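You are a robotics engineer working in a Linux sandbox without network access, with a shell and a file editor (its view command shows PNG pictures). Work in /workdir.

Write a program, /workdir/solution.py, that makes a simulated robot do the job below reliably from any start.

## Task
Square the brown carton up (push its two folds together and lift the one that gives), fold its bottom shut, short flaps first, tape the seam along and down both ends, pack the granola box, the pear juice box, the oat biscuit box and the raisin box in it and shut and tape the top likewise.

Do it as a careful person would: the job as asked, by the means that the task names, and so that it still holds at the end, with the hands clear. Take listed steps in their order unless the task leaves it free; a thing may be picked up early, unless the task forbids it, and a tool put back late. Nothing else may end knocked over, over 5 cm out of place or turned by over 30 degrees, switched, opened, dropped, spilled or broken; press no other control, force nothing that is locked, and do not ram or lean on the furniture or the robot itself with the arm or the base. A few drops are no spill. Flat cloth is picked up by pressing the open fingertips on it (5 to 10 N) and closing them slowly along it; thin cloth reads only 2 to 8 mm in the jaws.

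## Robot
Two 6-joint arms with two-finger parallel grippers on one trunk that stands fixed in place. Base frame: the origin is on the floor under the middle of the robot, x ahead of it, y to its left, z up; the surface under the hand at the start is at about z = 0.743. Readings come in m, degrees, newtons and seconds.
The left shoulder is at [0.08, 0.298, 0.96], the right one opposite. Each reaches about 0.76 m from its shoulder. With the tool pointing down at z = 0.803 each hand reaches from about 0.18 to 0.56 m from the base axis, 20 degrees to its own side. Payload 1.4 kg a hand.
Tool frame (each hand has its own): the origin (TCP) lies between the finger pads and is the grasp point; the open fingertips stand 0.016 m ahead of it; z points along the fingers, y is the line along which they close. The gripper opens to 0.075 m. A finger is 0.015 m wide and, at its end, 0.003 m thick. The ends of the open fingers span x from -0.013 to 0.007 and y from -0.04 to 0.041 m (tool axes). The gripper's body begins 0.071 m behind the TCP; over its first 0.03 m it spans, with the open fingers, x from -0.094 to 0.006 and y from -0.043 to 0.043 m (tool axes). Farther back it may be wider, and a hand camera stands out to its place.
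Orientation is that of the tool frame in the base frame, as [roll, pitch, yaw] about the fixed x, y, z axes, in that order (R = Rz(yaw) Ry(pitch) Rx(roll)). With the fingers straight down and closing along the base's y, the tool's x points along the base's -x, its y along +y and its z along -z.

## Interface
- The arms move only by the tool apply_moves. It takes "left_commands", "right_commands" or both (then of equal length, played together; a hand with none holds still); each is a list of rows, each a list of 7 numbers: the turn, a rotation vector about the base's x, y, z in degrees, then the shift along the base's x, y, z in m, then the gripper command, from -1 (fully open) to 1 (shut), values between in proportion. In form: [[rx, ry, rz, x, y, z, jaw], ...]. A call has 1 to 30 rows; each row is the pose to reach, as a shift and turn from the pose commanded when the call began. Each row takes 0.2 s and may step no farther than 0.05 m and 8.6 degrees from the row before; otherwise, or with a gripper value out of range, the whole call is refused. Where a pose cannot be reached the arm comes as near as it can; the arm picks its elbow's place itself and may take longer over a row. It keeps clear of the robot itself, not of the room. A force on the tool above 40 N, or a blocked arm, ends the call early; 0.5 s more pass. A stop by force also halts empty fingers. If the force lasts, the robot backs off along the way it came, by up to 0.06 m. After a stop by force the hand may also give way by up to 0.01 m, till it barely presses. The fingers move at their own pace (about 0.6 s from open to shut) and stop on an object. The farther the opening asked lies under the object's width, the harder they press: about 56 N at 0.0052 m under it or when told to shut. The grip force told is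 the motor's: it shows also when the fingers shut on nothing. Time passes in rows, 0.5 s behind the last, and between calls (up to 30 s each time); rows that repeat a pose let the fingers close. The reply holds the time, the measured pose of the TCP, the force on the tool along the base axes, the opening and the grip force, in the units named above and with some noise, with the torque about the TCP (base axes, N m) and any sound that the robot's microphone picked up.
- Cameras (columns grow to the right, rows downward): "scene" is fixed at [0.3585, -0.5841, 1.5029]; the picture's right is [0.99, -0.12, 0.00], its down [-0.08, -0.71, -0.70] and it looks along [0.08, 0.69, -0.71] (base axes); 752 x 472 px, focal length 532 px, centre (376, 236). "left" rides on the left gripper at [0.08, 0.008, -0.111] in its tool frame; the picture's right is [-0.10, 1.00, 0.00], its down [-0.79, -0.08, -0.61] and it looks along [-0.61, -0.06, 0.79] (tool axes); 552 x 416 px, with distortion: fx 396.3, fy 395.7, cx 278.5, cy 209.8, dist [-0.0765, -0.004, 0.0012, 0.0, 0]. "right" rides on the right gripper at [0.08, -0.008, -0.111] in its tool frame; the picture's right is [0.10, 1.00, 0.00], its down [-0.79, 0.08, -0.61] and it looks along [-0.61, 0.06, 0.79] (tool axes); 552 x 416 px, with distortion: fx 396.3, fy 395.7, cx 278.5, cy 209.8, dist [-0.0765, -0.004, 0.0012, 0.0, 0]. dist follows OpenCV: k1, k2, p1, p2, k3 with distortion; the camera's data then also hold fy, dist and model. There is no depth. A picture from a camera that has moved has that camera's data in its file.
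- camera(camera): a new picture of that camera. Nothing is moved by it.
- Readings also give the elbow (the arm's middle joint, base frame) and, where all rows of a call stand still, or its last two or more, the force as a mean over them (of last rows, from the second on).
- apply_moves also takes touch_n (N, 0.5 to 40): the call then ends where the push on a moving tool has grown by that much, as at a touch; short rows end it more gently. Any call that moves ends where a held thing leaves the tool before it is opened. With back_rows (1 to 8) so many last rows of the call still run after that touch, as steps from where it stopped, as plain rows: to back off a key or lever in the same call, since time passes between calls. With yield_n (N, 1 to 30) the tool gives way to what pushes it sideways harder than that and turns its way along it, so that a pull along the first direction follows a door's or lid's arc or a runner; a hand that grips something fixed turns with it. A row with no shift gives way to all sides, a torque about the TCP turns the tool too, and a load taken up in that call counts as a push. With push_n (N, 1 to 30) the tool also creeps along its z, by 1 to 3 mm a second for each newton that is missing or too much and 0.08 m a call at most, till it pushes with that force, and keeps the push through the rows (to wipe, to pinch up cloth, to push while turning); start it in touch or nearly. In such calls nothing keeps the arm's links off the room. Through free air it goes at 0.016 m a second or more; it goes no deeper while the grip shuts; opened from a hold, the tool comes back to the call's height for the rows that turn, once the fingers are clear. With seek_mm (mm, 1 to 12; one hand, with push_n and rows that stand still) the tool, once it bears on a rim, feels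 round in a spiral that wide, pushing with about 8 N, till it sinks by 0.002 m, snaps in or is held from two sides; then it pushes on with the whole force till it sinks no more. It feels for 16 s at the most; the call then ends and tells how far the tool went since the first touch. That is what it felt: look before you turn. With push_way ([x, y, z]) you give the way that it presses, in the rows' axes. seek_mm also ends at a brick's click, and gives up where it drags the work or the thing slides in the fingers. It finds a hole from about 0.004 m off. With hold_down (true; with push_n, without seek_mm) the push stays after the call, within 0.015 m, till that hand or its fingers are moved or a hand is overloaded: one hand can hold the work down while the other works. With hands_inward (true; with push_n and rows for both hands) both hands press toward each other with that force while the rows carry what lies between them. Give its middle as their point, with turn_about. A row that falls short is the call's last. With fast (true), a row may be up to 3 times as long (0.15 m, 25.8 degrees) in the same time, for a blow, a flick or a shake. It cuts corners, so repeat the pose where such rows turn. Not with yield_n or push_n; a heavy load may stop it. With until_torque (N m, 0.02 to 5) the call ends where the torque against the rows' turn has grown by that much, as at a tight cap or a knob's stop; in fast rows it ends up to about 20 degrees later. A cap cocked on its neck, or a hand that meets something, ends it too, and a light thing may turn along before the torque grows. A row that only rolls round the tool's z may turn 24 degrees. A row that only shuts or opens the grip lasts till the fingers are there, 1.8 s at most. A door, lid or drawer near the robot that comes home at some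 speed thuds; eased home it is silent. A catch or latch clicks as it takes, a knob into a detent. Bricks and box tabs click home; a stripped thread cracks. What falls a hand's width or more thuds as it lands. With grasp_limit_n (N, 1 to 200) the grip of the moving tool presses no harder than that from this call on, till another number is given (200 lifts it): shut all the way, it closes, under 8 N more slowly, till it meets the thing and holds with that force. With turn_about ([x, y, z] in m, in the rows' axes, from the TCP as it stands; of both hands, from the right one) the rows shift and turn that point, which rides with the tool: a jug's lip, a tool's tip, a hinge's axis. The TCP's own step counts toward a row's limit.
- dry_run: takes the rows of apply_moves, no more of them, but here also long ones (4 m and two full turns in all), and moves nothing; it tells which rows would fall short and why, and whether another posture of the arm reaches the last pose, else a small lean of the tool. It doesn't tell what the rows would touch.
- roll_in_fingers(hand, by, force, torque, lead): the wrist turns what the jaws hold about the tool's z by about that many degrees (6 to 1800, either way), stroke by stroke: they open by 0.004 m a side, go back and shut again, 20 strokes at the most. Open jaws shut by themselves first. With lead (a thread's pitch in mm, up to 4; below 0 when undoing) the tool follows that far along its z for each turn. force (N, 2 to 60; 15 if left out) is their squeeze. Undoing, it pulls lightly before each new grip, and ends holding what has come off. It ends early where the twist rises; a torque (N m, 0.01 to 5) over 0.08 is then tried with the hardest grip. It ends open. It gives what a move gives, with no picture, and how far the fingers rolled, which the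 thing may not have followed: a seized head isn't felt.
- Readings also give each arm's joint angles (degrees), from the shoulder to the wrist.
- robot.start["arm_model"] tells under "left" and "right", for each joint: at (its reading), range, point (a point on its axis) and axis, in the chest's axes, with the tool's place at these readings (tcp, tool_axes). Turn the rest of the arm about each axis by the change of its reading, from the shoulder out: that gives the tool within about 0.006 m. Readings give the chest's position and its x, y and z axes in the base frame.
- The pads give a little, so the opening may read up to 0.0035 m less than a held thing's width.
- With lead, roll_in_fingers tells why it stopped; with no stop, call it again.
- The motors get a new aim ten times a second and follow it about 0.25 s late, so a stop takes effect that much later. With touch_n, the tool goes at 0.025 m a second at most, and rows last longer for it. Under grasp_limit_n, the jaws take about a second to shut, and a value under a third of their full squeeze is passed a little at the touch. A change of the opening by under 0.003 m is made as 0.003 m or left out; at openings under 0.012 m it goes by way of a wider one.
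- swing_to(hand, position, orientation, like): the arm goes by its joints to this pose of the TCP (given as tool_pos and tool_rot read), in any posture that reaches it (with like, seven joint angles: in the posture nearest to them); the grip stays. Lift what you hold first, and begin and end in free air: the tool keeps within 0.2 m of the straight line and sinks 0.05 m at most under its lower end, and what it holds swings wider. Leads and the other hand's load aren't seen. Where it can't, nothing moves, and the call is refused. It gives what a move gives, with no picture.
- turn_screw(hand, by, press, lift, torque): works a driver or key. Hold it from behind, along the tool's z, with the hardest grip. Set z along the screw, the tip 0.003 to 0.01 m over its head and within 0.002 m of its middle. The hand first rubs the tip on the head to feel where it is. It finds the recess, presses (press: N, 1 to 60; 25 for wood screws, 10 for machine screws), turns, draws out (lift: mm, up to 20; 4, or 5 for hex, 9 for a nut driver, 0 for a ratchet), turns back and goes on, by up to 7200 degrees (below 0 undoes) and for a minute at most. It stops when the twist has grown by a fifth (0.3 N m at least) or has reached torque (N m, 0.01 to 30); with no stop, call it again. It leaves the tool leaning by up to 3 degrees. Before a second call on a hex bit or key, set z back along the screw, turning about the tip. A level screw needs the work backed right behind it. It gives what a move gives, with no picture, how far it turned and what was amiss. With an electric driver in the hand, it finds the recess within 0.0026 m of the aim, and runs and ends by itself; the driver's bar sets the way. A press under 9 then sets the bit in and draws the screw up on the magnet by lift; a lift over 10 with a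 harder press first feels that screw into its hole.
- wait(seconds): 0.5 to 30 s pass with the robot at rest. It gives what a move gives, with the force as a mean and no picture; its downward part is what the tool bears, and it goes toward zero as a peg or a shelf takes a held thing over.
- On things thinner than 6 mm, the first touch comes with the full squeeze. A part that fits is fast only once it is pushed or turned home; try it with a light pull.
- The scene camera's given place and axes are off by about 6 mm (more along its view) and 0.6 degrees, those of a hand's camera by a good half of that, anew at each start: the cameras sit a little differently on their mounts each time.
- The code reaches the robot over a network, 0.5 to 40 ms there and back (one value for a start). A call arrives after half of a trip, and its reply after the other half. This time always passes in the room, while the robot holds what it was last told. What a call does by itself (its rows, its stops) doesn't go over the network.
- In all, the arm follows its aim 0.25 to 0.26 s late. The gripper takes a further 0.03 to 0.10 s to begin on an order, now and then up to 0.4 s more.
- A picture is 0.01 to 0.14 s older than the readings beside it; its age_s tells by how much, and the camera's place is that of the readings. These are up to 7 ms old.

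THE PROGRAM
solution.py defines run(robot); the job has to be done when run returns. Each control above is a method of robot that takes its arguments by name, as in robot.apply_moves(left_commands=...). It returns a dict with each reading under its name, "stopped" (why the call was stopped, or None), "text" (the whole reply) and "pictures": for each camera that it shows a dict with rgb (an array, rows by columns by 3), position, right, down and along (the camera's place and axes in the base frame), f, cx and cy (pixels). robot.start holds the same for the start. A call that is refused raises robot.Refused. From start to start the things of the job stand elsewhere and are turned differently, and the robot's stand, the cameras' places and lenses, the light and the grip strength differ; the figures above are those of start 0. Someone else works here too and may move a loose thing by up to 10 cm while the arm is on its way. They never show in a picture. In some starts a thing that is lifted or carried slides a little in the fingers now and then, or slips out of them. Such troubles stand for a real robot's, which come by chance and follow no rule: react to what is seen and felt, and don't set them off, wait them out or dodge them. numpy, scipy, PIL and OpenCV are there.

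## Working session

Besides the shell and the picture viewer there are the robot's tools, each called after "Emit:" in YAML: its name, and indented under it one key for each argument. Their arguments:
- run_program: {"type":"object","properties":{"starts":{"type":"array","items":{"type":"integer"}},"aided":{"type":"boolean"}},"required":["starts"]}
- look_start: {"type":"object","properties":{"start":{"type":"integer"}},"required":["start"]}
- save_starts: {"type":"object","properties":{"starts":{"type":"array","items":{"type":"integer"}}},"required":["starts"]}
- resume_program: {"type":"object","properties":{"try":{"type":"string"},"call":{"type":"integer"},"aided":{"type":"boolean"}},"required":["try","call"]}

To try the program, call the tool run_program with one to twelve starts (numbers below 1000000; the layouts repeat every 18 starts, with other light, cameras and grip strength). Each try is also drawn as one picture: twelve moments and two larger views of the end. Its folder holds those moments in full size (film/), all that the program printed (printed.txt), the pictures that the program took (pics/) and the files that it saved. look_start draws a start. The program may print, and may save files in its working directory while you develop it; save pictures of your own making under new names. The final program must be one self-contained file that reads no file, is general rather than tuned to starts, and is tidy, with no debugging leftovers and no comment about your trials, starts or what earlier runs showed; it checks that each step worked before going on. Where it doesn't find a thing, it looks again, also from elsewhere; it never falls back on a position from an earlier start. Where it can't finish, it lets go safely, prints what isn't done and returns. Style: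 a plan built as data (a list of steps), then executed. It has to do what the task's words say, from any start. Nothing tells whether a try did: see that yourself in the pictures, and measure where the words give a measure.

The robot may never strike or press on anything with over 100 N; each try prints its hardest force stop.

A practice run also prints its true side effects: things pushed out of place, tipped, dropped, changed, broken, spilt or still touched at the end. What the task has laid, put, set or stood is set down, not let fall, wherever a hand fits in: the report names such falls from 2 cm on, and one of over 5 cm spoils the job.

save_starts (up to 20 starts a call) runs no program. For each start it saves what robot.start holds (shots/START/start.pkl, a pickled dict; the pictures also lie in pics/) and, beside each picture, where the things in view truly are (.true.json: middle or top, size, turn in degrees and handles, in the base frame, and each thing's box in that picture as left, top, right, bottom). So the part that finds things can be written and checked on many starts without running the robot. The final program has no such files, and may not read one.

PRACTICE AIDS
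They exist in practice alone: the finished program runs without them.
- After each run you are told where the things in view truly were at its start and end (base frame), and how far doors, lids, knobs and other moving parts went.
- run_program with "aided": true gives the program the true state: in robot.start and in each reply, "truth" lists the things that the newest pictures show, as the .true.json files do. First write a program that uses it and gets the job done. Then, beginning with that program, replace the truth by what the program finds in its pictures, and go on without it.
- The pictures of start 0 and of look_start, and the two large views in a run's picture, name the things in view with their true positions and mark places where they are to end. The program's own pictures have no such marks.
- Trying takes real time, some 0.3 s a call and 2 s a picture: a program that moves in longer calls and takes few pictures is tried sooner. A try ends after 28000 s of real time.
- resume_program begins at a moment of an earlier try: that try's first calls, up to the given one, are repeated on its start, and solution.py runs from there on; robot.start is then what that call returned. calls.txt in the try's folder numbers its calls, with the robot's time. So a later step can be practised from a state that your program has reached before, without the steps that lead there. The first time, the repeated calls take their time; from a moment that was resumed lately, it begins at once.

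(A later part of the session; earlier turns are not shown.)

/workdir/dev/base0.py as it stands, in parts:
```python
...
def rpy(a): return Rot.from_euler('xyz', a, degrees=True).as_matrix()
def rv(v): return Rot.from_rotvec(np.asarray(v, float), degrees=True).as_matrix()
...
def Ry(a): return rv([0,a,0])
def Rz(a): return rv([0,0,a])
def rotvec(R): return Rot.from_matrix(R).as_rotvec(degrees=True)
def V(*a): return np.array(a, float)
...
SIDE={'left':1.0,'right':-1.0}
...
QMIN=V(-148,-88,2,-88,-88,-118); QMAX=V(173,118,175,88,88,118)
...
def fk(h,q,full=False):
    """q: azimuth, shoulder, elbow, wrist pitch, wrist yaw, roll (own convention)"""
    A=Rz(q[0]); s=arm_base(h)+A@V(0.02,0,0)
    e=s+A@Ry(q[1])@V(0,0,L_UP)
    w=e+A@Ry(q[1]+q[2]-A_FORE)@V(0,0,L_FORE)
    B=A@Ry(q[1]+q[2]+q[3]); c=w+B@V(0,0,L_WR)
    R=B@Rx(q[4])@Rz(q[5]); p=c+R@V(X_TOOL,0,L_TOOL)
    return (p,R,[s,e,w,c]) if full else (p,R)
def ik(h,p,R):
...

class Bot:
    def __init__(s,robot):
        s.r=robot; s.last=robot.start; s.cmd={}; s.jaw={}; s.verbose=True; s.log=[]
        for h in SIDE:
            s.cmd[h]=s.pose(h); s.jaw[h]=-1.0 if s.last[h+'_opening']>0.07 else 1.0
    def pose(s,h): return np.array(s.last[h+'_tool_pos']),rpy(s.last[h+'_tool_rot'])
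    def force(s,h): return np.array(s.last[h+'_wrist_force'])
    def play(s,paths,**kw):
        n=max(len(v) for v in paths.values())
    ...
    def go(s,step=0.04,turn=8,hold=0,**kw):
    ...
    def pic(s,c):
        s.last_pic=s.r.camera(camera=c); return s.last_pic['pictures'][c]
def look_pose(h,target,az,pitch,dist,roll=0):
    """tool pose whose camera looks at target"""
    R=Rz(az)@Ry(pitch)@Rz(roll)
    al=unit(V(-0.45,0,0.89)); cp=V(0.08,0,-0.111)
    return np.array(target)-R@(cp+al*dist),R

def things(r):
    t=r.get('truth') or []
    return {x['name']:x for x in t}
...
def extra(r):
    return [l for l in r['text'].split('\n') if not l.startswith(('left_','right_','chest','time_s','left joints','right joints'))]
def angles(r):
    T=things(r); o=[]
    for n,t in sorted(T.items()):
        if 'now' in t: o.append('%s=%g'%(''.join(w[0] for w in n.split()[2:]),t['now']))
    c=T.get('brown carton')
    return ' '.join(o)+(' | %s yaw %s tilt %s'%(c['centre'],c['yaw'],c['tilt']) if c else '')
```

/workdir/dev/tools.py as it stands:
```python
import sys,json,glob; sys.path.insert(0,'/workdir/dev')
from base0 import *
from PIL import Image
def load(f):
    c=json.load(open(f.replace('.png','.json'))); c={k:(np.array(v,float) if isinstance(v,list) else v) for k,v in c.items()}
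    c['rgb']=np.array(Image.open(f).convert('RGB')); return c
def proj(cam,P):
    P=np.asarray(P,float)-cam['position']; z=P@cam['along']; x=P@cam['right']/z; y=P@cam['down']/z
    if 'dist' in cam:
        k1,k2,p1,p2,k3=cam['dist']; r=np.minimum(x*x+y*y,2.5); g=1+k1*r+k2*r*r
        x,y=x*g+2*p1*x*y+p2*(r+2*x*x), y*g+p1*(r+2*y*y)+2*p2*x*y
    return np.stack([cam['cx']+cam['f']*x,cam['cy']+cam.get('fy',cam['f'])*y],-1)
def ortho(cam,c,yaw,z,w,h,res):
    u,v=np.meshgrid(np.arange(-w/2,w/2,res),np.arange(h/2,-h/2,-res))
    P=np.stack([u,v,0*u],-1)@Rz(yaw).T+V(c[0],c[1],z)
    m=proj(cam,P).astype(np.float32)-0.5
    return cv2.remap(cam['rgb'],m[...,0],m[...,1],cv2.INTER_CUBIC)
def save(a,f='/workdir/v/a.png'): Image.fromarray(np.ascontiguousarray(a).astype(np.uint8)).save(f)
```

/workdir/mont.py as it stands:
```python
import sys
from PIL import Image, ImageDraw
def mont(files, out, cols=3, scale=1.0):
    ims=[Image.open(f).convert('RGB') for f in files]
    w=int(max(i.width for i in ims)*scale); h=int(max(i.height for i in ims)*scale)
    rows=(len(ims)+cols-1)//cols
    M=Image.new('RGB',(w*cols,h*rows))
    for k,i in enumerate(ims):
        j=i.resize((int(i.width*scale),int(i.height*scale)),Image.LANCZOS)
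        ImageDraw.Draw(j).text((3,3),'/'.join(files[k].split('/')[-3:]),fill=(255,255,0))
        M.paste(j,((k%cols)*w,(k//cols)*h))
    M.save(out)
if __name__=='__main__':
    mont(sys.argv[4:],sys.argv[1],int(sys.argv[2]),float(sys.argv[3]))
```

```bash
cd /workdir; cat >> dev/tools.py <<'E'
def jac(h,q):
    p,R=fk(h,q); J=np.zeros((6,6))
    for i in range(6):
        d=np.zeros(6); d[i]=1e-3; p2,R2=fk(h,q+d); J[:3,i]=(p2-p)/np.radians(1e-3); J[3:,i]=rotvec(R2@R.T)/1e-3
    return J
E
python3 - <<'E'
import sys; sys.path.insert(0,'dev')
from tools import *
np.set_printoptions(precision=2,formatter={'float':lambda x:'%5.1f'%x})
L=pickle.load(open('runs/004_start6/log.pkl','rb'))
h='right'; prev=None
for cmd,r,kw in L:
    qc,_=ik(h,*cmd[h]); q,_=ik(h,np.array(r[h+'_tool_pos']),rpy(r[h+'_tool_rot']))
    tau=-jac(h,q).T@np.r_[r[h+'_wrist_force'],r[h+'_torque']]
    print('%5.1f'%r['time_s'],'dq',qc-(prev if prev is not None else qc),'e',qc-q,'tau',' '.join('%5.2f'%t for t in tau),'dp',(np.array(r[h+'_tool_pos'])-cmd[h][0])*1000); prev=qc
E
```

```text
  2.4 dq [  0.0   0.0   0.0   0.0   0.0   0.0] e [ -0.7   1.0  -0.5  -1.6  -2.0  -2.1] tau  0.15 -0.44 -1.09 -0.74 -0.04 -0.11 dp [ -8.1   3.0   1.0]
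  3.5 dq [  3.1  11.2  -1.1  -5.7  10.6 -15.9] e [  0.4   1.0  -1.3  -1.6   1.8  -2.2] tau  0.29 -0.61 -1.64 -1.10 -0.06 -0.09 dp [-11.0   7.6  -2.9]
  4.8 dq [  0.0   0.0   0.0   0.0   0.0   0.0] e [  0.2   1.0  -1.2  -0.8   0.7  -0.6] tau  0.18 -0.54 -1.57 -1.09  0.03 -0.09 dp [ -8.4   3.2  -1.4]
  6.3 dq [ -1.5  -0.4 -15.3  22.8 -12.4  34.8] e [ -0.4   0.4  -1.0   1.7  -1.6   2.4] tau -0.34 -0.45 -1.38 -0.97  0.05  0.05 dp [  1.2  -3.9  -2.3]
  7.7 dq [ -1.8   8.4 -15.8   2.9  12.7 -25.9] e [ -0.3   1.4  -1.6   0.7   1.2  -1.5] tau -0.08 -0.73 -2.11 -1.68  0.17 -0.16 dp [ -1.4   7.5   1.3]
  8.8 dq [  3.0 -18.9  45.4 -32.2  -0.9  -0.4] e [  0.5  -1.6   1.4  -4.6   0.2  -0.5] tau  0.08 -0.16  0.53  0.52 -0.04  0.03 dp [-12.9   1.8  -7.3]
 10.1 dq [ -9.5  14.5 -46.6  42.8 -24.7   1.5] e [ -0.5   1.5  -1.8   4.6  -2.6   0.4] tau -0.54 -0.19 -1.01 -0.88  0.13 -0.06 dp [  8.7  -9.0   2.6]
 11.4 dq [  0.0   0.0   0.0   0.0   0.0   0.0] e [ -0.4   0.9  -1.0   0.6  -0.8   0.4] tau -0.30 -0.88 -1.89 -1.29 -0.06 -0.05 dp [ -1.4   1.1   0.2]
 12.6 dq [  3.8  -5.0  31.3 -35.9  10.8  11.2] e [  0.5  -1.4   1.2  -4.7   1.9   1.6] tau -0.11  0.26  1.24  0.90  0.10  0.04 dp [-12.9   6.6  -7.4]
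 13.7 dq [ 13.7 -12.2  -7.4  18.4  15.9   6.5] e [  0.5  -0.5  -1.2   3.0   2.4   1.2] tau  0.04 -0.60 -0.79 -0.28  0.02  0.05 dp [  8.4   1.6  -6.0]
 14.8 dq [-20.2   6.0  11.1 -20.0 -30.7 -16.1] e [ -0.4   0.7   0.8  -2.5  -4.1  -1.9] tau  0.54 -0.11  0.14  0.11 -0.20 -0.05 dp [ -7.2  -4.2   2.8]
 16.3 dq [ 20.8  -7.5  -6.9  27.0  38.4  22.4] e [  0.4  -0.7  -1.2   2.8   2.9   2.0] tau  0.17 -0.64 -0.55  0.01 -0.02  0.08 dp [  7.0   3.7  -9.3]
 17.6 dq [  0.0   0.0   0.0   0.0   0.0   0.0] e [  0.3  -0.7  -1.1   0.6   0.9   0.3] tau  0.14 -0.85 -1.24 -0.45  0.09  0.04 dp [ -1.9   0.8  -9.0]
 18.9 dq [-23.2   0.4  13.1 -29.2 -28.5 -10.6] e [ -0.6   0.9   0.9  -2.6  -3.5  -1.3] tau  0.27  0.40  0.25 -0.07 -0.08 -0.03 dp [ -6.6  -1.6   4.7]
 20.0 dq [  2.2   5.0   3.9  -6.9  -2.8 -18.0] e [  0.5   0.6   0.9  -1.7  -1.0  -2.4] tau  0.13  0.66  0.51  0.04 -0.03 -0.03 dp [ -3.0  -3.4   6.1]
 21.1 dq [ 22.4 -10.5   1.6  12.5  22.4   4.3] e [  0.5  -0.7   0.0   2.6   3.3   1.2] tau -0.10  0.13  0.85  0.68 -0.01  0.11 dp [ 11.3   4.0  -1.0]
 22.0 dq [ -4.2   7.3 -12.4   7.6 -11.0  -0.9] e [ -0.5   1.1  -1.5   2.5  -2.3  -0.2] tau -0.14 -0.40 -1.26 -0.83  0.07 -0.09 dp [  2.3  -4.0   1.4]
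 23.4 dq [  0.0   0.0   0.0   0.0   0.0   0.0] e [ -0.4   1.0  -1.4   1.0  -0.7  -0.2] tau -0.21 -0.86 -1.86 -1.06  0.06 -0.05 dp [ -2.3   0.7  -0.7]
 24.5 dq [ -7.4  13.9 -23.3   7.4  -3.1   0.3] e [ -0.2   1.3  -1.6   2.2  -1.0   0.0] tau -0.02 -0.50 -1.37 -0.99 -0.03 -0.08 dp [  1.5  -2.2   3.1]
 25.6 dq [ -6.5 -20.6  29.7 -16.1 -17.1   5.1] e [ -0.4  -1.1   1.1  -2.4  -2.5   0.9] tau  0.19  0.23  0.80  0.53 -0.12  0.04 dp [ -4.4  -3.4  -5.7]
 27.0 dq [ 12.1  34.1 -31.1  20.1  11.9  -2.8] e [  0.3   1.1  -1.6   1.9   1.1  -0.7] tau -0.05 -0.90 -2.07 -1.41  0.02 -0.08 dp [  1.3   1.0   1.1]
 28.1 dq [ -6.1 -27.8  24.3 -13.9   8.3   6.4] e [ -0.3  -1.0   1.7  -2.1   1.3   1.0] tau  0.23  0.66  1.06  0.53 -0.03  0.05 dp [  0.9   5.1   0.6]
 29.4 dq [  0.0   0.0   0.0   0.0   0.0   0.0] e [ -0.2  -1.0   1.2  -0.9   0.8   0.6] tau  0.14  0.60  1.53  0.96 -0.03  0.08 dp [  2.6   2.5  -0.6]
 30.1 dq [  0.7   2.9  -0.2  -3.0  -0.1  -2.3] e [  0.2   0.9   0.8  -1.5   0.5  -1.0] tau  0.08  0.46  0.40  0.05  0.05 -0.07 dp [ -1.8   1.9   8.0]
 30.8 dq [  0.2  -2.9   1.4   1.7   3.9   2.2] e [  0.3  -1.4   0.7   0.7   1.5   0.9] tau  0.07  0.16  1.09  0.89 -0.03  0.08 dp [  6.3  -0.3  -3.7]
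 31.6 dq [  0.0   3.5  -5.4   2.5  -0.1  -0.2] e [  0.4   1.0  -1.0   1.4   0.7   0.5] tau  0.07 -0.65 -1.59 -1.02 -0.03  0.04 dp [  0.4  -1.2   2.0]
 32.3 dq [ -2.1  -2.9   3.6  -2.2  -3.7  -1.2] e [ -0.5  -1.4   0.9  -1.0  -1.4  -0.6] tau -0.02  0.39  1.19  0.80  0.01 -0.06 dp [  0.0  -0.1  -5.2]
 33.6 dq [  0.0   0.0   0.0   0.0   0.0   0.0] e [ -0.4  -1.1   0.9  -0.8  -0.7  -0.5] tau -0.23  0.50  1.35  0.85  0.07 -0.08 dp [  1.2   0.4  -2.9]
 34.3 dq [  0.5   3.8  -0.8  -2.1   0.9  -1.4] e [  0.0   1.1   0.2  -1.1   0.1  -0.8] tau -0.13  0.16  0.16  0.00  0.07 -0.06 dp [ -3.2   2.0   6.1]
 35.0 dq [  0.9  -0.1  -1.0   2.1   0.1   0.6] e [  0.4   0.7  -0.8   1.1   0.1  -0.2] tau  0.26 -0.57 -1.23 -0.71 -0.10 -0.03 dp [ -0.3  -2.3   0.9]
 35.7 dq [ -0.5   0.9  -2.4   1.7   0.1   1.6] e [  0.0   0.9  -1.2   1.1   0.2   0.7] tau  0.03 -0.79 -2.12 -1.36 -0.01 -0.01 dp [ -1.1   0.2   0.5]
 37.2 dq [ -7.9  27.8   0.0   0.4   3.8  -0.3] e [ -0.4   0.8  -1.5   0.6   0.9   0.1] tau  0.04 -0.98 -2.17 -1.32  0.06 -0.05 dp [ -2.4   6.6  -0.4]
 39.8 dq [  0.0   7.1   1.5  -8.6   0.0   0.0] e [ -0.4   3.6   0.7  -3.4   0.5   0.1] tau -0.07  0.81  0.30 -0.18  0.04 -0.02 dp [  5.4   1.3  24.3]
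 40.9 dq [  0.4  -3.6  -0.7   3.4  -0.5  -0.1] e [  0.0   0.0   0.0  -0.0   0.0   0.0] tau -0.15  1.15  0.58 -0.12  0.05 -0.01 dp [  0.0   0.0   0.1]
 41.6 dq [  0.0   0.9   0.2  -1.0   0.0   0.0] e [  0.0   0.8   0.2  -1.0   0.0   0.0] tau -0.20  0.74 -0.25 -0.60  0.04  0.01 dp [  0.0  -0.1   5.9]
 42.4 dq [  0.0   0.9   0.1  -1.0   0.0   0.0] e [  0.0   1.7   0.3  -2.0   0.0   0.0] tau -0.04  1.21 -0.14 -0.76 -0.07  0.00 dp [  0.0  -0.2  11.6]
 43.1 dq [  0.0   0.9   0.1  -1.0   0.0   0.0] e [ -0.0   2.5   0.4  -2.9   0.0   0.1] tau -0.36  2.03  0.24 -0.92  0.13 -0.06 dp [  0.0   0.2  17.2]
 43.8 dq [  0.0   0.9   0.1  -1.0   0.0   0.0] e [ -0.0   3.4   0.4  -3.8   0.0   0.1] tau  0.10  3.43  0.76 -1.21 -0.04  0.00 dp [ -0.1   0.1  22.9]
 44.5 dq [  1.3   2.8  -5.8   2.9   0.0   1.3] e [  0.7   3.5  -0.7  -5.9  -0.5   0.9] tau  0.38  2.67 -0.77 -2.09 -0.24  0.09 dp [-17.8   1.6  23.3]
 45.2 dq [  2.6  -1.3   2.7  -1.4   0.0   2.6] e [  1.5   2.2   1.6  -6.9  -3.8   1.8] tau  1.33  4.79  2.39 -0.51 -0.84  0.24 dp [-17.1 -16.2  22.8]
 46.1 dq [  0.0 -10.3  -3.6  13.8   0.0   0.0] e [  0.2  -0.7  -1.0   2.2  -0.9   0.6] tau -0.15 -0.10 -0.34 -0.17 -0.00  0.06 dp [ -1.1  -4.4  -8.7]
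 46.8 dq [  0.0   2.2   1.4  -3.7   0.0   0.0] e [  0.3   1.5   0.5  -1.2  -0.6   0.6] tau -0.10  0.73  0.35 -0.14 -0.02  0.02 dp [  0.9  -4.7  11.1]
```

```bash
cd /workdir
cat > dev/e3.py <<'E'
def gunR(m_az,phi):
    m=Rz(m_az)@V(1,0,0); d=V(0,0,-1); c,s=math.cos(math.radians(phi)),math.sin(math.radians(phi))
    x=c*d+s*m; y=s*d-c*m
    return np.stack([x,y,np.cross(x,y)],1)
ROLLER=V(0.141,-0.05,0)
def lag(b,h):
    return (ik(h,*b.cmd[h])[0]-ik(h,*b.pose(h))[0]).round(1)
AL=40; TG=Ry(180-AL); PG=V(-0.05,-0.0185,-0.004)
def tool_for(roller,m_az,phi):
    G=gunR(m_az,phi); return np.array(roller)+G@(PG-ROLLER),G@TG
def run(robot):
    b=Bot(robot); h='right'
    c=V(0.476,-0.521,0.767); G=Rz(17)
    p=c+G@PG; R=G@TG
    b.go(right=(p+V(0,0,0.12),R,-0.5),left=look_pose('left',V(0.43,-0.2,0.76),-45,130,0.42,0))
    b.go(right=(p+V(0,0,0.04),R),hold=3)
    b.pic('right')
    b.go(right=(p+V(0,0,-0.005),R),hold=3,step=0.02)
    b.pic('right')
    b.go(right=(None,None,1),hold=3); print(b.last['right_grip_force'])
    b.pic('right');b.pic('scene')
    b.go(right=(p+V(0,0,0.2),R),hold=3,step=0.02); print(lag(b,h),extra(b.last))
    b.pic('right');b.pic('scene')
    b.go(right=tool_for(V(0.43,-0.33,0.83),97,0),hold=4); print(lag(b,h),extra(b.last))
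    b.pic('right');b.pic('scene');b.pic('left')
    for z in (0.79,0.77,0.755,0.74):
        b.go(right=tool_for(V(0.43,-0.33,z),97,0),step=0.01,hold=2); print(lag(b,h),extra(b.last))
    b.pic('right');b.pic('scene');b.pic('left')
    m=Rz(97)@V(1,0,0)
    for d in (0.03,0.06,0.09,0.12,0.15):
        b.go(right=tool_for(V(0.43,-0.33,0.74)+m*d,97,0),step=0.005,hold=2); print(lag(b,h),extra(b.last),angles(b.last))
    b.pic('right');b.pic('scene');b.pic('left')
    pickle.dump(b.log,open('log.pkl','wb'))
E
cat dev/base0.py dev/e3.py > solution.py; python3 - <<'E'
exec(open('solution.py').read())
c=V(0.476,-0.521,0.767); G=Rz(17)
p=c+G@PG; R=G@TG
print(ik('right',p,R),ik('right',p+V(0,0,0.2),R))
for y,z in [(-.33,.83),(-.33,.74),(-.18,.74)]: print(ik('right',*tool_for(V(0.43,y,z),97,0)))
l=look_pose('left',V(0.43,-0.2,0.76),-45,130,0.42,0);print(l[0],ik('left',*l))
E
```

```text
(array([-42.1552,  41.4378, 105.0251,  10.2589, -33.4955, -52.0614]), np.float64(54.504499046055265)) (array([-42.1552,  24.199 ,  82.7411,  49.7816, -33.4955, -52.0614]), np.float64(38.21835361974533))
(array([-19.6709, -17.7199, 136.7626,  14.1558, -20.1117, 162.1058]), np.float64(-44.10577494191472))
(array([-19.6709,  -5.517 , 150.9667, -12.2513, -20.1117, 162.1058]), np.float64(-44.10577494191472))
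(array([  17.4709,   -6.2436,  152.3899,  -15.6718,    8.0026, -173.2253]), np.float64(-55.22527059598244))
[ 0.2373 -0.0073  0.8457] (array([-65.6873,   3.58  , 148.236 , -19.926 , -15.701 , -13.6433]), np.float64(26.764044165421836))
```

```bash
cd /workdir; python3 - <<'E'
exec(open('solution.py').read())
for flip in (0,180):
  for AL in (0,20,40,60):
    TG=Ry(180-AL)@Rz(flip)
    for z in (0.85,0.935):
      out=[]
      for m in range(-150,181,30):
        ok=[phi for phi in range(-100,101,10) if min(ik('right',*tool_for(V(0.43,-0.05,z)+Rz(m)@V(d,0,0),m,phi))[1] for d in (-0.12,0,0.12))>4]
        if ok: out.append('%d:[%d,%d]%s'%(m,min(ok),max(ok),'' if len(ok)==(max(ok)-min(ok))//10+1 else '*'))
      print(flip,AL,z,' '.join(out))
E
```

```text
0 0 0.85 
0 0 0.935 90:[-100,-70] 120:[-90,-70] 150:[-80,70]*
0 20 0.85 60:[0,30]
0 20 0.935 60:[10,50] 120:[-90,-80] 150:[-80,-80] 180:[-60,-60]
0 40 0.85 -150:[-80,-30] 30:[40,80] 60:[10,40]
0 40 0.935 60:[20,50] 180:[-70,-70]
0 60 0.85 -150:[-70,-30] 30:[20,80] 60:[10,10]
0 60 0.935 -150:[-60,-40] 30:[80,80]
180 0 0.85 90:[-60,40] 120:[-70,50] 150:[-60,70] 180:[-40,10]
180 0 0.935 90:[-50,70] 120:[-90,70] 150:[-80,90] 180:[-60,0]
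180 20 0.85 60:[10,40] 90:[-20,60] 120:[-80,70] 150:[-70,20] 180:[-50,-10]
180 20 0.935 60:[10,50] 90:[-10,70] 120:[-90,80] 150:[-80,10] 180:[-70,-20]
180 40 0.85 60:[10,50] 90:[0,70] 120:[-40,60] 150:[-80,0] 180:[-60,-20]
180 40 0.935 60:[20,60] 90:[10,80] 120:[-20,40] 150:[-90,-10] 180:[-70,-30]
180 60 0.85 -150:[-50,-30] 60:[20,60] 90:[10,80] 120:[-10,10] 150:[-70,-10] 180:[-80,-20]
180 60 0.935 -150:[-60,-40] 60:[20,70] 90:[20,80] 150:[-60,-30] 180:[-80,-30]
```

```bash
cd /workdir; python3 - <<'E'
s=open('dev/e3.py').read()
s=s.replace("AL=40; TG=Ry(180-AL); PG=V(-0.05,-0.0185,-0.004)","AL=10; TG=Ry(180-AL)@Rz(180); PG=V(-0.05,-0.0185,-0.004)")
s=s.replace("""    p=c+G@PG; R=G@TG
    b.go(right=(p+V(0,0,0.12),R,-0.5),left=look_pose('left',V(0.43,-0.2,0.76),-45,130,0.42,0))
""","""    p=c+G@PG; R=G@Ry(180)
    b.go(right=(p+V(0,0,0.12),R,-0.5),left=look_pose('left',V(0.43,-0.2,0.76),-55,140,0.45,0))
    b.go(right=(p+V(0,0,0.04),R),hold=3)
    b.go(right=(p+V(0,0,-0.005),R),hold=3,step=0.02)
    b.go(right=(None,None,1),hold=3); print(b.last['right_grip_force'])
    b.pic('right')
    G=Rz(45); p=p+V(0,-0.03,0)
    b.go(right=(p,G@Ry(180)),hold=3,turn=4)
    b.go(right=(None,None,-0.5),hold=3)
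    b.go(right=(p+V(0,0,0.12),))
    b.go(right=(None,Rz(-40)@Ry(180)))
    b.pic('right'); t=things(b.last_pic)['red tape gun']; print(t)
    G=Rz(t['yaw']); p=np.array(t['centre'])+G@PG; R=G@TG
    b.go(right=(p+V(0,0,0.12),R))
""")
s=s.replace("V(0.43,-0.33,0.83),97,0","V(0.52,-0.30,0.83),97,0").replace("V(0.43,-0.33,","V(0.52,-0.30,")
open('dev/e3.py','w').write(s)
E
cat dev/base0.py dev/e3.py > solution.py; python3 - <<'E'
exec(open('solution.py').read())
c=V(0.476,-0.521,0.767); G=Rz(17)
p=c+G@PG+V(0,-0.03,0); R=Rz(45)@TG
print(ik('right',p,R),ik('right',p+V(0,0,0.2),R))
for y,z in [(-.3,.83),(-.3,.74),(-.15,.74)]: print(ik('right',*tool_for(V(0.52,y,z),97,0)))
l=look_pose('left',V(0.43,-0.2,0.76),-55,140,0.45,0);print(l[0],ik('left',*l))
E
```

```text
(array([-46.0365,  56.2269,  74.2499,  49.7059,  -9.9983,  88.9475]), np.float64(29.052492058166166)) (array([-46.0365,  49.2507,  40.5171,  90.4149,  -9.9983,  88.9475]), np.float64(-2.414937058947018))
(array([ -9.0557,   0.1051, 131.386 , -31.0938, -15.8053,  -2.861 ]), np.float64(43.614039749869846))
(array([ -9.0557,  14.9368, 140.7   , -55.2396, -15.8053,  -2.861 ]), np.float64(32.760377638619175))
(array([ 17.7653,  16.9326, 137.8867, -54.6439,  10.5999,   1.891 ]), np.float64(33.35614933433753))
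[0.2688 0.0302 0.9035] (array([-51.5126,  -6.164 , 134.8689,  11.3474,   2.2408,   2.6729]), np.float64(40.1310571337865))
```

Emit:
run_program:
  starts: [6]
  aided: true

```text
start 6: the program ran to its end; ended at 44 s after 40 calls; force stops 0; side effects: none; picture: runs/005_start6/film.png
truly, at the start (base frame, m): brown carton middle [0.402, -0.086, 0.74], turned -83.0 degrees; granola box middle [0.474, 0.134, 0.756], turned 169.0 degrees; brown carton inside top [0.358, -0.092, 0.827], turned -83.0 degrees; pear juice box middle [0.35, 0.105, 0.756], turned 166.0 degrees; oat biscuit box middle [0.487, 0.322, 0.753], turned -23.0 degrees; raisin box middle [0.331, 0.196, 0.75], turned 13.0 degrees; brown carton left bottom flap middle [0.308, -0.063, 0.747], turned to 0.0 degrees (shut 90.0, open 0.0); brown carton front bottom flap middle [0.309, -0.098, 0.74], turned to 0.0 degrees (shut 90.0, open 0.0); brown carton left wall middle [0.398, -0.051, 0.747], turned to 2.0 degrees (shut 90.0, open 0.0); brown carton left top flap middle [0.487, -0.04, 0.747], turned to 0.0 degrees (shut 90.0, open 0.0); brown carton back bottom flap middle [0.33, -0.266, 0.75], turned to 0.0 degrees (shut 90.0, open 0.0); brown carton front top flap middle [0.495, -0.074, 0.74], turned to 0.0 degrees (shut 90.0, open 0.0); brown carton back wall middle [0.423, -0.255, 0.75], turned to 178.0 degrees (shut 90.0, open 0.0); brown carton right bottom flap middle [0.338, -0.301, 0.743], turned to -0.0 degrees (shut 90.0, open 0.0); brown carton right wall middle [0.428, -0.29, 0.743], turned to 2.0 degrees (shut 90.0, open 0.0); brown carton back top flap middle [0.516, -0.243, 0.75], turned to 0.0 degrees (shut 90.0, open 0.0)
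truly, at the end (base frame, m): granola box middle [0.474, 0.134, 0.756], turned 169.0 degrees; brown carton inside top [0.358, -0.092, 0.827], turned -83.0 degrees; oat biscuit box middle [0.487, 0.322, 0.753], turned -23.0 degrees; raisin box middle [0.331, 0.196, 0.75], turned 13.0 degrees; brown carton left bottom flap middle [0.308, -0.063, 0.747], turned to 0.0 degrees (shut 90.0, open 0.0); brown carton back top flap middle [0.516, -0.243, 0.75], turned to 0.0 degrees (shut 90.0, open 0.0); brown carton back wall middle [0.423, -0.255, 0.75], turned to 178.0 degrees (shut 90.0, open 0.0); brown carton right top flap middle [0.517, -0.278, 0.743], turned to -0.0 degrees (shut 90.0, open 0.0); brown carton front bottom flap middle [0.309, -0.098, 0.74], turned to 0.0 degrees (shut 90.0, open 0.0); brown carton left wall middle [0.398, -0.051, 0.747], turned to 2.0 degrees (shut 90.0, open 0.0); brown carton right wall middle [0.428, -0.29, 0.743], turned to 2.0 degrees (shut 90.0, open 0.0); brown carton front top flap middle [0.495, -0.074, 0.74], turned to 0.0 degrees (shut 90.0, open 0.0); brown carton left top flap middle [0.487, -0.04, 0.747], turned to 0.0 degrees (shut 90.0, open 0.0); brown carton back bottom flap middle [0.33, -0.266, 0.75], turned to 0.0 degrees (shut 90.0, open 0.0); brown carton right bottom flap middle [0.338, -0.301, 0.743], turned to -0.0 degrees (shut 90.0, open 0.0); leaflet middle [0.788, -0.123, 0.871], turned -83.0 degrees
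truly, parts that move: brown carton left bottom flap turns from 90 (shut) to 0 (open) degrees: 0 at the start, 0 to 0 on the way, 0 at the end; brown carton front bottom flap turns from 90 (shut) to 0 (open) degrees: 0 at the start, 0 to 0 on the way, 0 at the end; brown carton left wall turns from 90 (shut) to 0 (open) degrees: 2 at the start, 2 to 2 on the way, 2 at the end; brown carton left top flap turns from 90 (shut) to 0 (open) degrees: 0 at the start, 0 to 0 on the way, 0 at the end; brown carton back bottom flap turns from 90 (shut) to 0 (open) degrees: 0 at the start, 0 to 0 on the way, 0 at the end; brown carton front top flap turns from 90 (shut) to 0 (open) degrees: 0 at the start, 0 to 0 on the way, 0 at the end; brown carton back wall turns from 90 (shut) to 0 (open) degrees: 178 at the start, 178 to 178 on the way, 178 at the end; brown carton right bottom flap turns from 90 (shut) to 0 (open) degrees: -0 at the start, -0 to -0 on the way, -0 at the end
 and 8.0 degrees)']
  t=30.4 right at [ 0.5137 -0.3517  0.9441] err [-0.0141 -0.0209 -0.0369] [-109.2  -12.8    9.5] F [-0.4  0.5  2.8] op 0.0 marg 39
[ -5.9 -24.6 -13.6  45.1 -10.9 108.2] ['right hand out of reach, approached as far as the arm can: row 1 (row 1: joint 4 at its end (1 is at the shoulder); short by 0.007 m and 0.0 degrees)']
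  t=31.4 right at [ 0.5133 -0.3522  0.9369] err [-0.0145 -0.0214 -0.0241] [-109.1  -12.5   10.3] F [-0.9  1.   2.4] op 0.0 marg 37
[ -5.7 -22.4 -11.6  40.1 -10.4 108.3] ['right hand out of reach, approached as far as the arm can: row 2 (row 2: joint 4 at its end (1 is at the shoulder); short by 0.008 m and 1.0 degrees)']
  t=32.3 right at [ 0.5133 -0.3519  0.9322] err [-0.0145 -0.0211 -0.0138] [-109.1  -12.1   10.9] F [-2.4 -0.1  3. ] op 0.0 marg 35
[ -5.7 -20.2 -10.3  36.1 -10.5 108.4] ['right hand out of reach, approached as far as the arm can: row 2 (row 2: joint 4 at its end (1 is at the shoulder); short by 0.01 m and 1.0 degrees)']
  t=33.2 right at [ 0.5142 -0.3522  0.9251] err [-0.0136 -0.0214 -0.0059] [-108.9  -11.5   11.7] F [-1.7  0.   2.3] op 0.0 marg 33
[ -5.7 -18.3  -8.9  31.9 -10.5 108.4] ['right hand out of reach, approached as far as the arm can: row 2 (row 2: joint 4 at its end (1 is at the shoulder); short by 0.009 m and 1.0 degrees)']
  t=35.4 right at [ 0.5146 -0.3245  0.9258] err [-0.0096 -0.0235 -0.0052] [-109.2  -12.    11.9] F [ 0.6 -0.7  0.8] op 0.0 marg 32
[ -5.6 -19.4  -7.3  31.3 -10.1 109.2] [] bbf=0 btf=0 bw=178 fbf=0 ftf=0 lbf=0 ltf=0 lw=2 rbf=-0 rtf=-0 rw=2
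  t=37.7 right at [ 0.5117 -0.294   0.9262] err [-0.0088 -0.0228 -0.0048] [-109.6  -12.    11.9] F [0. 0. 0.] op 0.0 marg 31
[ -6.2 -20.   -6.3  30.8 -10.8 110. ] [] bbf=0 btf=0 bw=178 fbf=0 ftf=0 lbf=0 ltf=0 lw=2 rbf=-0 rtf=-0 rw=2
  t=40.0 right at [ 0.5059 -0.2639  0.9265] err [-0.0109 -0.0225 -0.0045] [-109.7  -12.    12. ] F [-0.8 -0.6  2.3] op 0.0 marg 31
[ -6.7 -20.1  -6.   30.5 -11.2 110.4] [] bbf=0 btf=0 bw=178 fbf=0 ftf=0 lbf=0 ltf=0 lw=2 rbf=-0 rtf=-0 rw=2
  t=42.1 right at [ 0.5009 -0.2352  0.9309] err [-0.0123 -0.0235 -0.0001] [-109.5  -12.6   11. ] F [-1.7 -1.8  1.8] op 0.0 marg 32
[ -6.9 -19.8  -5.6  30.6 -11.5 110.8] [] bbf=0 btf=0 bw=178 fbf=0 ftf=0 lbf=0 ltf=0 lw=2 rbf=-0 rtf=-0 rw=2
  t=44.4 right at [ 0.4972 -0.2061  0.933 ] err [-0.0123 -0.0242  0.002 ] [-109.2  -13.    10.5] F [-1.7 -2.9  3.1] op 0.0 marg 32
[ -6.9 -19.5  -4.9  30.2 -11.5 111.2] [] bbf=0 btf=0 bw=178 fbf=0 ftf=0 lbf=0 ltf=0 lw=2 rbf=-0 rtf=-0 rw=2
```

```bash
cd /workdir; head -22 runs/005_start6/printed.txt | cut -c1-420; ls runs/005_start6/pics/*png; python3 mont.py v/a.png 4 0.7 $(ls runs/005_start6/pics/*png | grep -v /000 | head -8)
```

```text
  t=3.1 left at [0.2677 0.0372 0.898 ] err [-0.0011  0.007  -0.0055] [2.1 2.1 1.9] F [ 2.2 -3.   0.5] op 0.0751 marg 40
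  t=3.1 right at [ 0.4384 -0.5541  0.8871] err [ 0.0048 -0.0008  0.0041] [-1.4 -1.7 -1.8] F [-6.4  2.4 -0.7] op 0.0559 marg 12
  t=4.7 right at [ 0.4352 -0.5555  0.8098] err [ 0.0016 -0.0022  0.0068] [-0.5 -0.3 -0.6] F [1.3 0.1 1.3] op 0.0559 marg 27
  t=6.4 right at [ 0.4344 -0.5553  0.7793] err [ 0.0008 -0.002   0.0213] [-0.5 -0.  -0.4] F [ 0.5 -0.7  6. ] op 0.0559 marg 33
  t=8.1 right at [ 0.4334 -0.5547  0.776 ] err [-0.0002 -0.0014  0.018 ] [-0.3  0.   0.3] F [-2.5  1.6  5.7] op 0.0218 marg 33
54.3
  t=10.8 right at [ 0.4399 -0.5747  0.7758] err [0.0063 0.0086 0.0128] [ 0.4 -0.2 -0.4] F [4.1 0.9 6. ] op 0.0218 marg 34
  t=13.6 right at [ 0.441  -0.5732  0.7764] err [0.0074 0.0101 0.0134] [ 0.3 -0.3 -0.2] F [-0.1  0.  -0.1] op 0.0559 marg 34
  t=14.7 right at [ 0.4424 -0.5843  0.873 ] err [ 0.0088 -0.001  -0.01  ] [-0.6 -1.6 -0.4] F [0.5 1.2 0.3] op 0.0559 marg 13
  t=17.1 right at [ 0.4353 -0.5805  0.889 ] err [0.0017 0.0028 0.006 ] [-0.7 -0.9 28. ] F [-3.3  2.7  0.5] op 0.0559 marg -7
{'name': 'red tape gun', 'centre': [0.466, -0.522, 0.767], 'size': [0.307, 0.125, 0.058], 'yaw': 43.0, 'tilt': 0, 'foot_top_z': [0.738, 0.796], 'handles': [[0.41, -0.599, 0.767]]}
  t=18.0 right at [ 0.4316 -0.5806  0.8872] err [-0.0104 -0.011   0.0042] [-12.8  -2.8 117.4] F [-1.  -0.1  0.9] op 0.0559 marg 20
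  t=19.5 right at [ 0.4343 -0.5827  0.8099] err [-0.0077 -0.0131  0.0069] [-13.1  -2.7 116.9] F [ 2.7 -1.   1.8] op 0.0559 marg 25
  t=21.3 right at [ 0.4325 -0.5823  0.8003] err [-0.0095 -0.0127  0.0423] [-13.   -2.8 116.9] F [ 3.8 -2.8 15.5] op 0.0559 marg 25
  t=23.0 right at [ 0.4357 -0.5789  0.8   ] err [-0.0063 -0.0093  0.042 ] [-13.5  -3.8 116.4] F [ 1.8 -0.3 14.5] op 0.0 marg 25
41.4
  t=25.1 right at [ 0.4343 -0.5762  0.8883] err [-0.0077 -0.0066 -0.0747] [-13.   -3.9 116.4] F [-3.2  2.4 -1.1] op 0.0 marg 1
[ -8.6 -17.5  18.   -0.   -8.7 108.3] ['right hand out of reach, approached as far as the arm can: row 8 (row 8: joint 4 at its end (1 is at the shoulder); short by 0.017 m and 0.0 degrees)']
  t=29.7 right at [ 0.5135 -0.3531  0.9453] err [-0.0143 -0.0223 -0.0757] [-108.8  -12.4    9.2] F [0.2 1.5 3.5] op 0.0 marg 44
[ -5.9 -29.6 -18.6  55.1 -11.2 107.8] ['right hand out of reach, approached as far as the arm can: row 20 (row 20: joint 4 at its end (1 is at the shoulder); short by 0.013 m and 8.0 degrees)']
  t=30.4 right at [ 0.5137 -0.3517  0.9441] err [-0.0141 -0.0209 -0.0369] [-109.2  -12.8    9.5] F [-0.4  0.5  2.8] op 0.0 marg 39
[ -5.9 -24.6 -13.6  45.1 -10.9 108.2] ['right hand out of reach, approached as far as the arm can: row 1 (row 1: joint 4 at its end (1 is at the shoulder); short by 0.007 m and 0.0 degrees)']
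runs/005_start6/pics/000_left.png
runs/005_start6/pics/000_right.png
runs/005_start6/pics/000_scene.png
runs/005_start6/pics/006_right.png
runs/005_start6/pics/012_right.png
runs/005_start6/pics/016_right.png
runs/005_start6/pics/018_right.png
runs/005_start6/pics/020_right.png
runs/005_start6/pics/021_scene.png
runs/005_start6/pics/023_right.png
runs/005_start6/pics/024_scene.png
runs/005_start6/pics/026_right.png
runs/005_start6/pics/027_scene.png
runs/005_start6/pics/028_left.png
runs/005_start6/pics/033_right.png
runs/005_start6/pics/034_scene.png
runs/005_start6/pics/035_left.png
runs/005_start6/pics/042_right.png
runs/005_start6/pics/043_scene.png
runs/005_start6/pics/044_left.png
```

View /workdir/v/a.png

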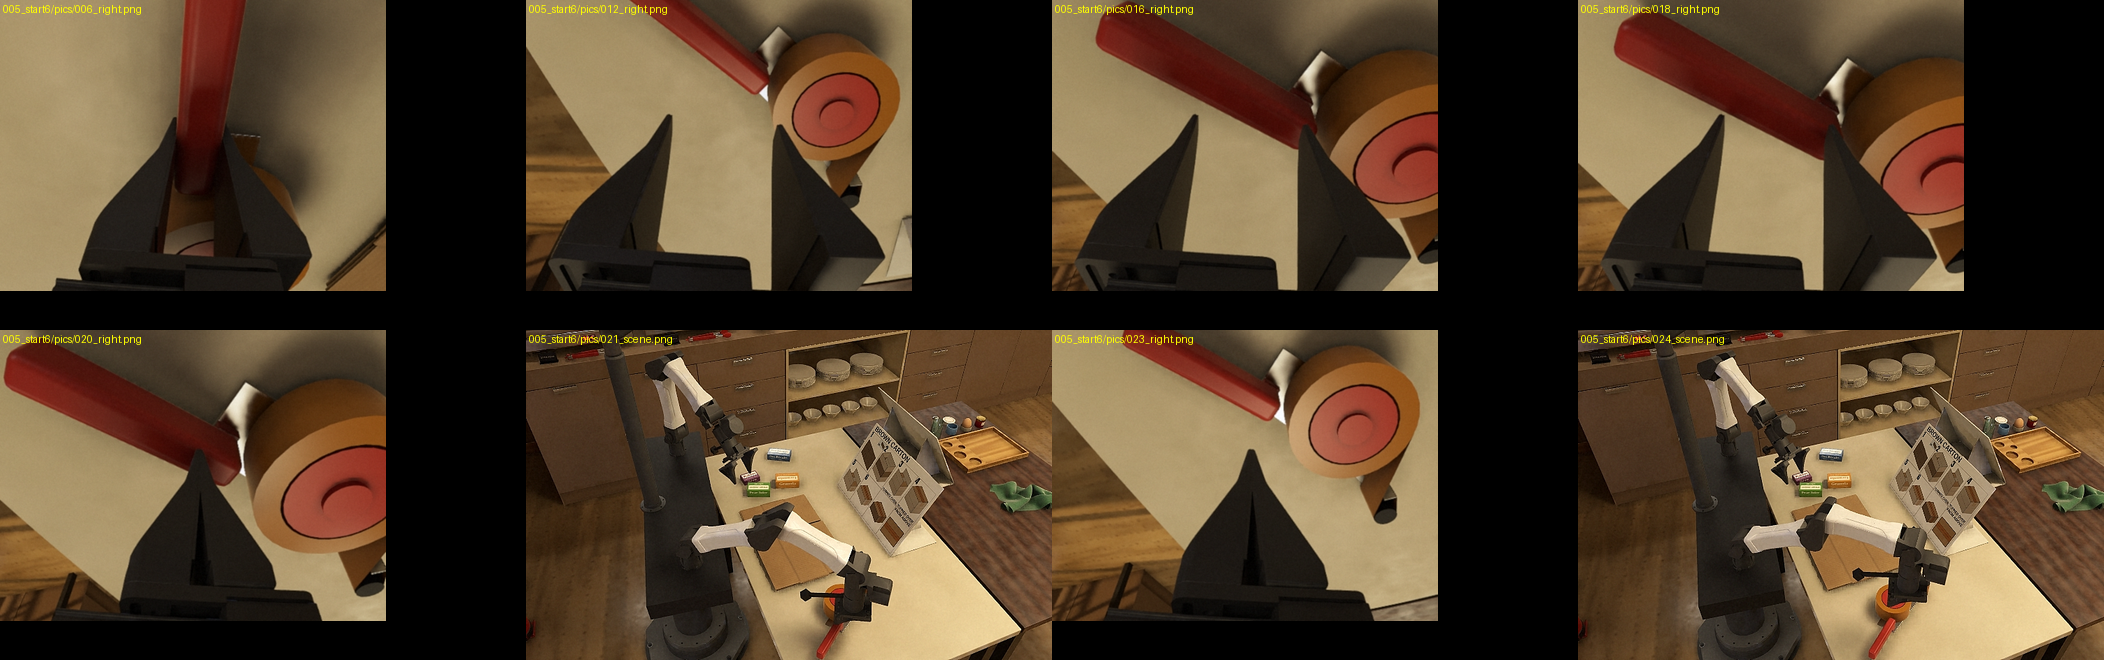

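```bash
cd /workdir; python3 - <<'E'
s=open('dev/base0.py').read()
a=s.index('class Bot:'); z=s.index('def look_pose')
s=s[:a]+'''FRICTION=V(0.3,0.95,1.1,0.6,0.6,0.45)
def lin(a,b,step=0.03,turn=6.0,n=1):
    w=rotvec(b[1]@a[1].T); n=max(n,math.ceil(np.linalg.norm(b[0]-a[0])/step),math.ceil(np.linalg.norm(w)/turn))
    return [(a[0]+(b[0]-a[0])*k/n, rv(w*k/n)@a[1]) for k in range(1,n+1)]
class Bot:
    def __init__(s,robot):
        s.r=robot; s.last=robot.start; s.cmd={}; s.jaw={}; s.verbose=True; s.log=[]; s.want={}; s.ff={}; s.bias={}
        if 'left_tool_pos' not in s.last: s.last=robot.wait(seconds=0.5)
        for h in SIDE:
            s.cmd[h]=s.pose(h); o=s.last[h+'_opening']
            s.jaw[h]=1.0 if s.last[h+'_grip_force']>5 else float(np.clip(1-2*o/0.075,-1,1))
            s.want[h]=s.q(h); s.ff[h]=np.zeros(6); s.bias[h]=np.zeros(6)
    def state(s): return pickle.dumps((s.cmd,s.jaw,s.want,s.ff,s.bias))
    def restore(s,run,call):
        s.cmd,s.jaw,s.want,s.ff,s.bias=pickle.loads(STATE)
    def pose(s,h): return np.array(s.last[h+'_tool_pos']),rpy(s.last[h+'_tool_rot'])
    def q(s,h): return ik(h,*s.pose(h))[0]
    def aim(s,h): return fk(h,s.want[h])
    def force(s,h): return np.array(s.last[h+'_wrist_force'])
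    def lag(s,h): return (s.want[h]+s.bias[h]-s.q(h)).round(1)
    def play(s,paths,jaws=None,hold=1,**kw):
        n=max(len(v) for v in paths.values())+hold; C={}
        for h,j in (jaws or {}).items(): s.jaw[h]=j
        for h,Q in paths.items():
            Q=list(Q)+[Q[-1]]*(n-len(Q)); C[h]=[s.cmd[h]]
            for i,q in enumerate(Q):
                s.ff[h]=np.clip(s.ff[h]+6*(q-s.want[h]),-FRICTION,FRICTION); s.want[h]=q
                lead=(Q[min(i+1,n-1)]-q)*V(0,0,0,.6,.6,.6)
                C[h].append(fk(h,np.clip(q+s.ff[h]+s.bias[h]+lead,QMIN+V(2,2,18,2,2,2),QMAX-2)))
        rows={h:[] for h in C}
        for i in range(n):
            m=max(len(lin(C[h][i],C[h][i+1],0.048,8.4)) for h in C)
            for h in C: rows[h]+=lin(C[h][i],C[h][i+1],1,180,m)
        n=len(next(iter(rows.values())))
        for i in range(0,n,30):
            args={}
            for h,P in rows.items():
                p0,R0=s.cmd[h]
                args[h+'_commands']=[[*map(float,rotvec(R@R0.T)),*map(float,p-p0),float(s.jaw[h])] for p,R in P[i:i+30]]
                s.cmd[h]=P[i:i+30][-1]
            s.last=s.r.apply_moves(**args,**kw)
            ex=extra(s.last)
            if ex: print('   !!',ex)
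            bad=s.last['stopped'] or 'out of reach' in s.last['text']
            if bad:
                for h in rows: s.resync(h)
            s.log.append((s.state(),{k:v for k,v in s.last.items() if k!='pictures'},kw))
            if bad: return False
        return True
    def resync(s,h):
        p,R=s.pose(h); s.cmd[h]=(p,R); s.want[h]=s.q(h); s.ff[h]*=0; s.bias[h]*=0
        try:
            s.last=s.r.swing_to(hand=h,position=s.last[h+'_tool_pos'],orientation=s.last[h+'_tool_rot']); print('   resync',h,s.pose(h)[0]-p,extra(s.last))
        except s.r.Refused as e: print('   resync refused',e)
    def solve(s,h,pose):
        q,m=ik(h,*pose)
        if m<2: raise RuntimeError('out of reach %s %s %s %.0f'%(h,pose[0],q.round(0),m))
        return q
    def follow(s,hold=1,jaws=None,**kw):
        P={h:[s.solve(h,x) for x in kw.pop(h)] for h in SIDE if h in kw}
        ok=s.play(P,jaws,hold,**kw); s.tell(P); return ok
    def go(s,step=0.04,turn=8,hold=1,free=False,**kw):
        T={h:kw.pop(h) for h in SIDE if h in kw}; G={}; jaws={}
        for h,t in T.items():
            a=s.aim(h); G[h]=(a[0] if t[0] is None else np.array(t[0],float),a[1] if len(t)<2 or t[1] is None else t[1])
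            if len(t)>2: jaws[h]=t[2]
        n=max(len(lin(s.aim(h),G[h],step,turn)) for h in G)
        if free:
            E={h:s.solve(h,G[h]) for h in G}; n=max([n]+[int(np.abs(E[h]-s.want[h]).max()/turn)+1 for h in G])
            P={h:list(np.linspace(s.want[h],E[h],n+1)[1:]) for h in G}
        else: P={h:[s.solve(h,x) for x in lin(s.aim(h),G[h],1,180,n)] for h in G}
        ok=s.play(P,jaws,hold,**kw); s.tell(P); return ok
    def trim(s,*hs):
        for h in hs: s.bias[h]=s.bias[h]+0.9*(s.want[h]-s.q(h))
        s.play({h:[s.want[h]] for h in hs},hold=2); s.tell(hs)
    def tell(s,hs):
        if s.verbose:
            for h in hs:
                p,R=s.pose(h); g=s.aim(h); print('  t=%.1f'%s.last['time_s'],h[0],p.round(3),'err',((p-g[0])*1000).round(0),'lag',s.lag(h),'F',s.force(h),'op',s.last[h+'_opening'])
    def pic(s,*cs):
        for c in cs: s.last_pic=s.r.camera(camera=c)
        return s.last_pic['pictures'][c]
'''+s[z:]
s+='''
def run(robot):
    import io,contextlib,traceback
    b=Bot(robot); f=io.StringIO()
    if 'STATE' in globals(): b.restore(0,0)
    with contextlib.redirect_stdout(f):
        try: main(b)
        except Exception: traceback.print_exc(file=f)
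    open('out.txt','w').write(f.getvalue()); pickle.dump(b.log,open('log.pkl','wb'))
'''
open('dev/base0.py','w').write(s)
E
cat > dev/e3.py <<'E'
def gunR(m_az,phi):
    m=Rz(m_az)@V(1,0,0); d=V(0,0,-1); c,s=math.cos(math.radians(phi)),math.sin(math.radians(phi))
    x=c*d+s*m; y=s*d-c*m
    return np.stack([x,y,np.cross(x,y)],1)
ROLLER=V(0.141,-0.05,0)
AL=10; TG=Ry(180-AL)@Rz(180); PG=V(-0.06,-0.0185,-0.004)
def tool_for(roller,m_az,phi):
    G=gunR(m_az,phi); return np.array(roller)+G@(PG-ROLLER),G@TG
def gun(b): return things(b.last_pic).get('red tape gun')
def main(b):
    h='right'
    c=V(0.476,-0.521,0.767); G=Rz(17)
    p=c+G@(PG-V(0.02,0,0)); R=G@Ry(175)
    b.go(right=(p+V(0,0,0.10),R,-0.5),left=look_pose('left',V(0.45,-0.2,0.76),-55,140,0.45,0),free=True)
    b.go(right=(p+V(0,0,0.04),R))
    b.go(right=(p,R),step=0.02)
    b.go(right=(None,None,1),hold=3); print(b.last['right_grip_force'])
    G=Rz(45); p=p+V(0,-0.02,0)
    b.go(right=(p,G@Ry(175)),hold=3,turn=4)
    b.go(right=(None,None,-0.5),hold=3)
    b.go(right=(p+V(0,0,0.10),))
    b.pic('right'); t=gun(b); print(t)
    G=Rz(t['yaw']); p=np.array(t['centre'])+G@PG; R=G@TG
    b.go(right=(p+V(0,0,0.10),R),free=True)
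    b.go(right=(p+V(0,0,0.04),R))
    b.go(right=(p,R),step=0.02)
    b.go(right=(None,None,1),hold=3); print(b.last['right_grip_force'])
    b.pic('right','scene')
    b.go(right=(p+V(-0.03,0.03,0.15),R),hold=3,step=0.02)
    b.pic('scene','right'); print(gun(b))
    b.go(right=tool_for(V(0.52,-0.30,0.83),97,0),hold=4,free=True)
    b.trim(h)
    b.pic('right','scene','left'); print(gun(b))
    for z in (0.79,0.77,0.755,0.74):
        b.go(right=tool_for(V(0.52,-0.30,z),97,0),step=0.01,hold=2)
    b.pic('right','scene','left'); print(gun(b))
    m=Rz(97)@V(1,0,0)
    for d in (0.03,0.06,0.09,0.12,0.15):
        b.go(right=tool_for(V(0.52,-0.30,0.74)+m*d,97,0),step=0.005,hold=2); print(angles(b.last))
    b.pic('right','scene','left'); print(gun(b), things(b.last_pic).keys())
E
cat dev/base0.py dev/e3.py > solution.py
```

```text
(no output)
```

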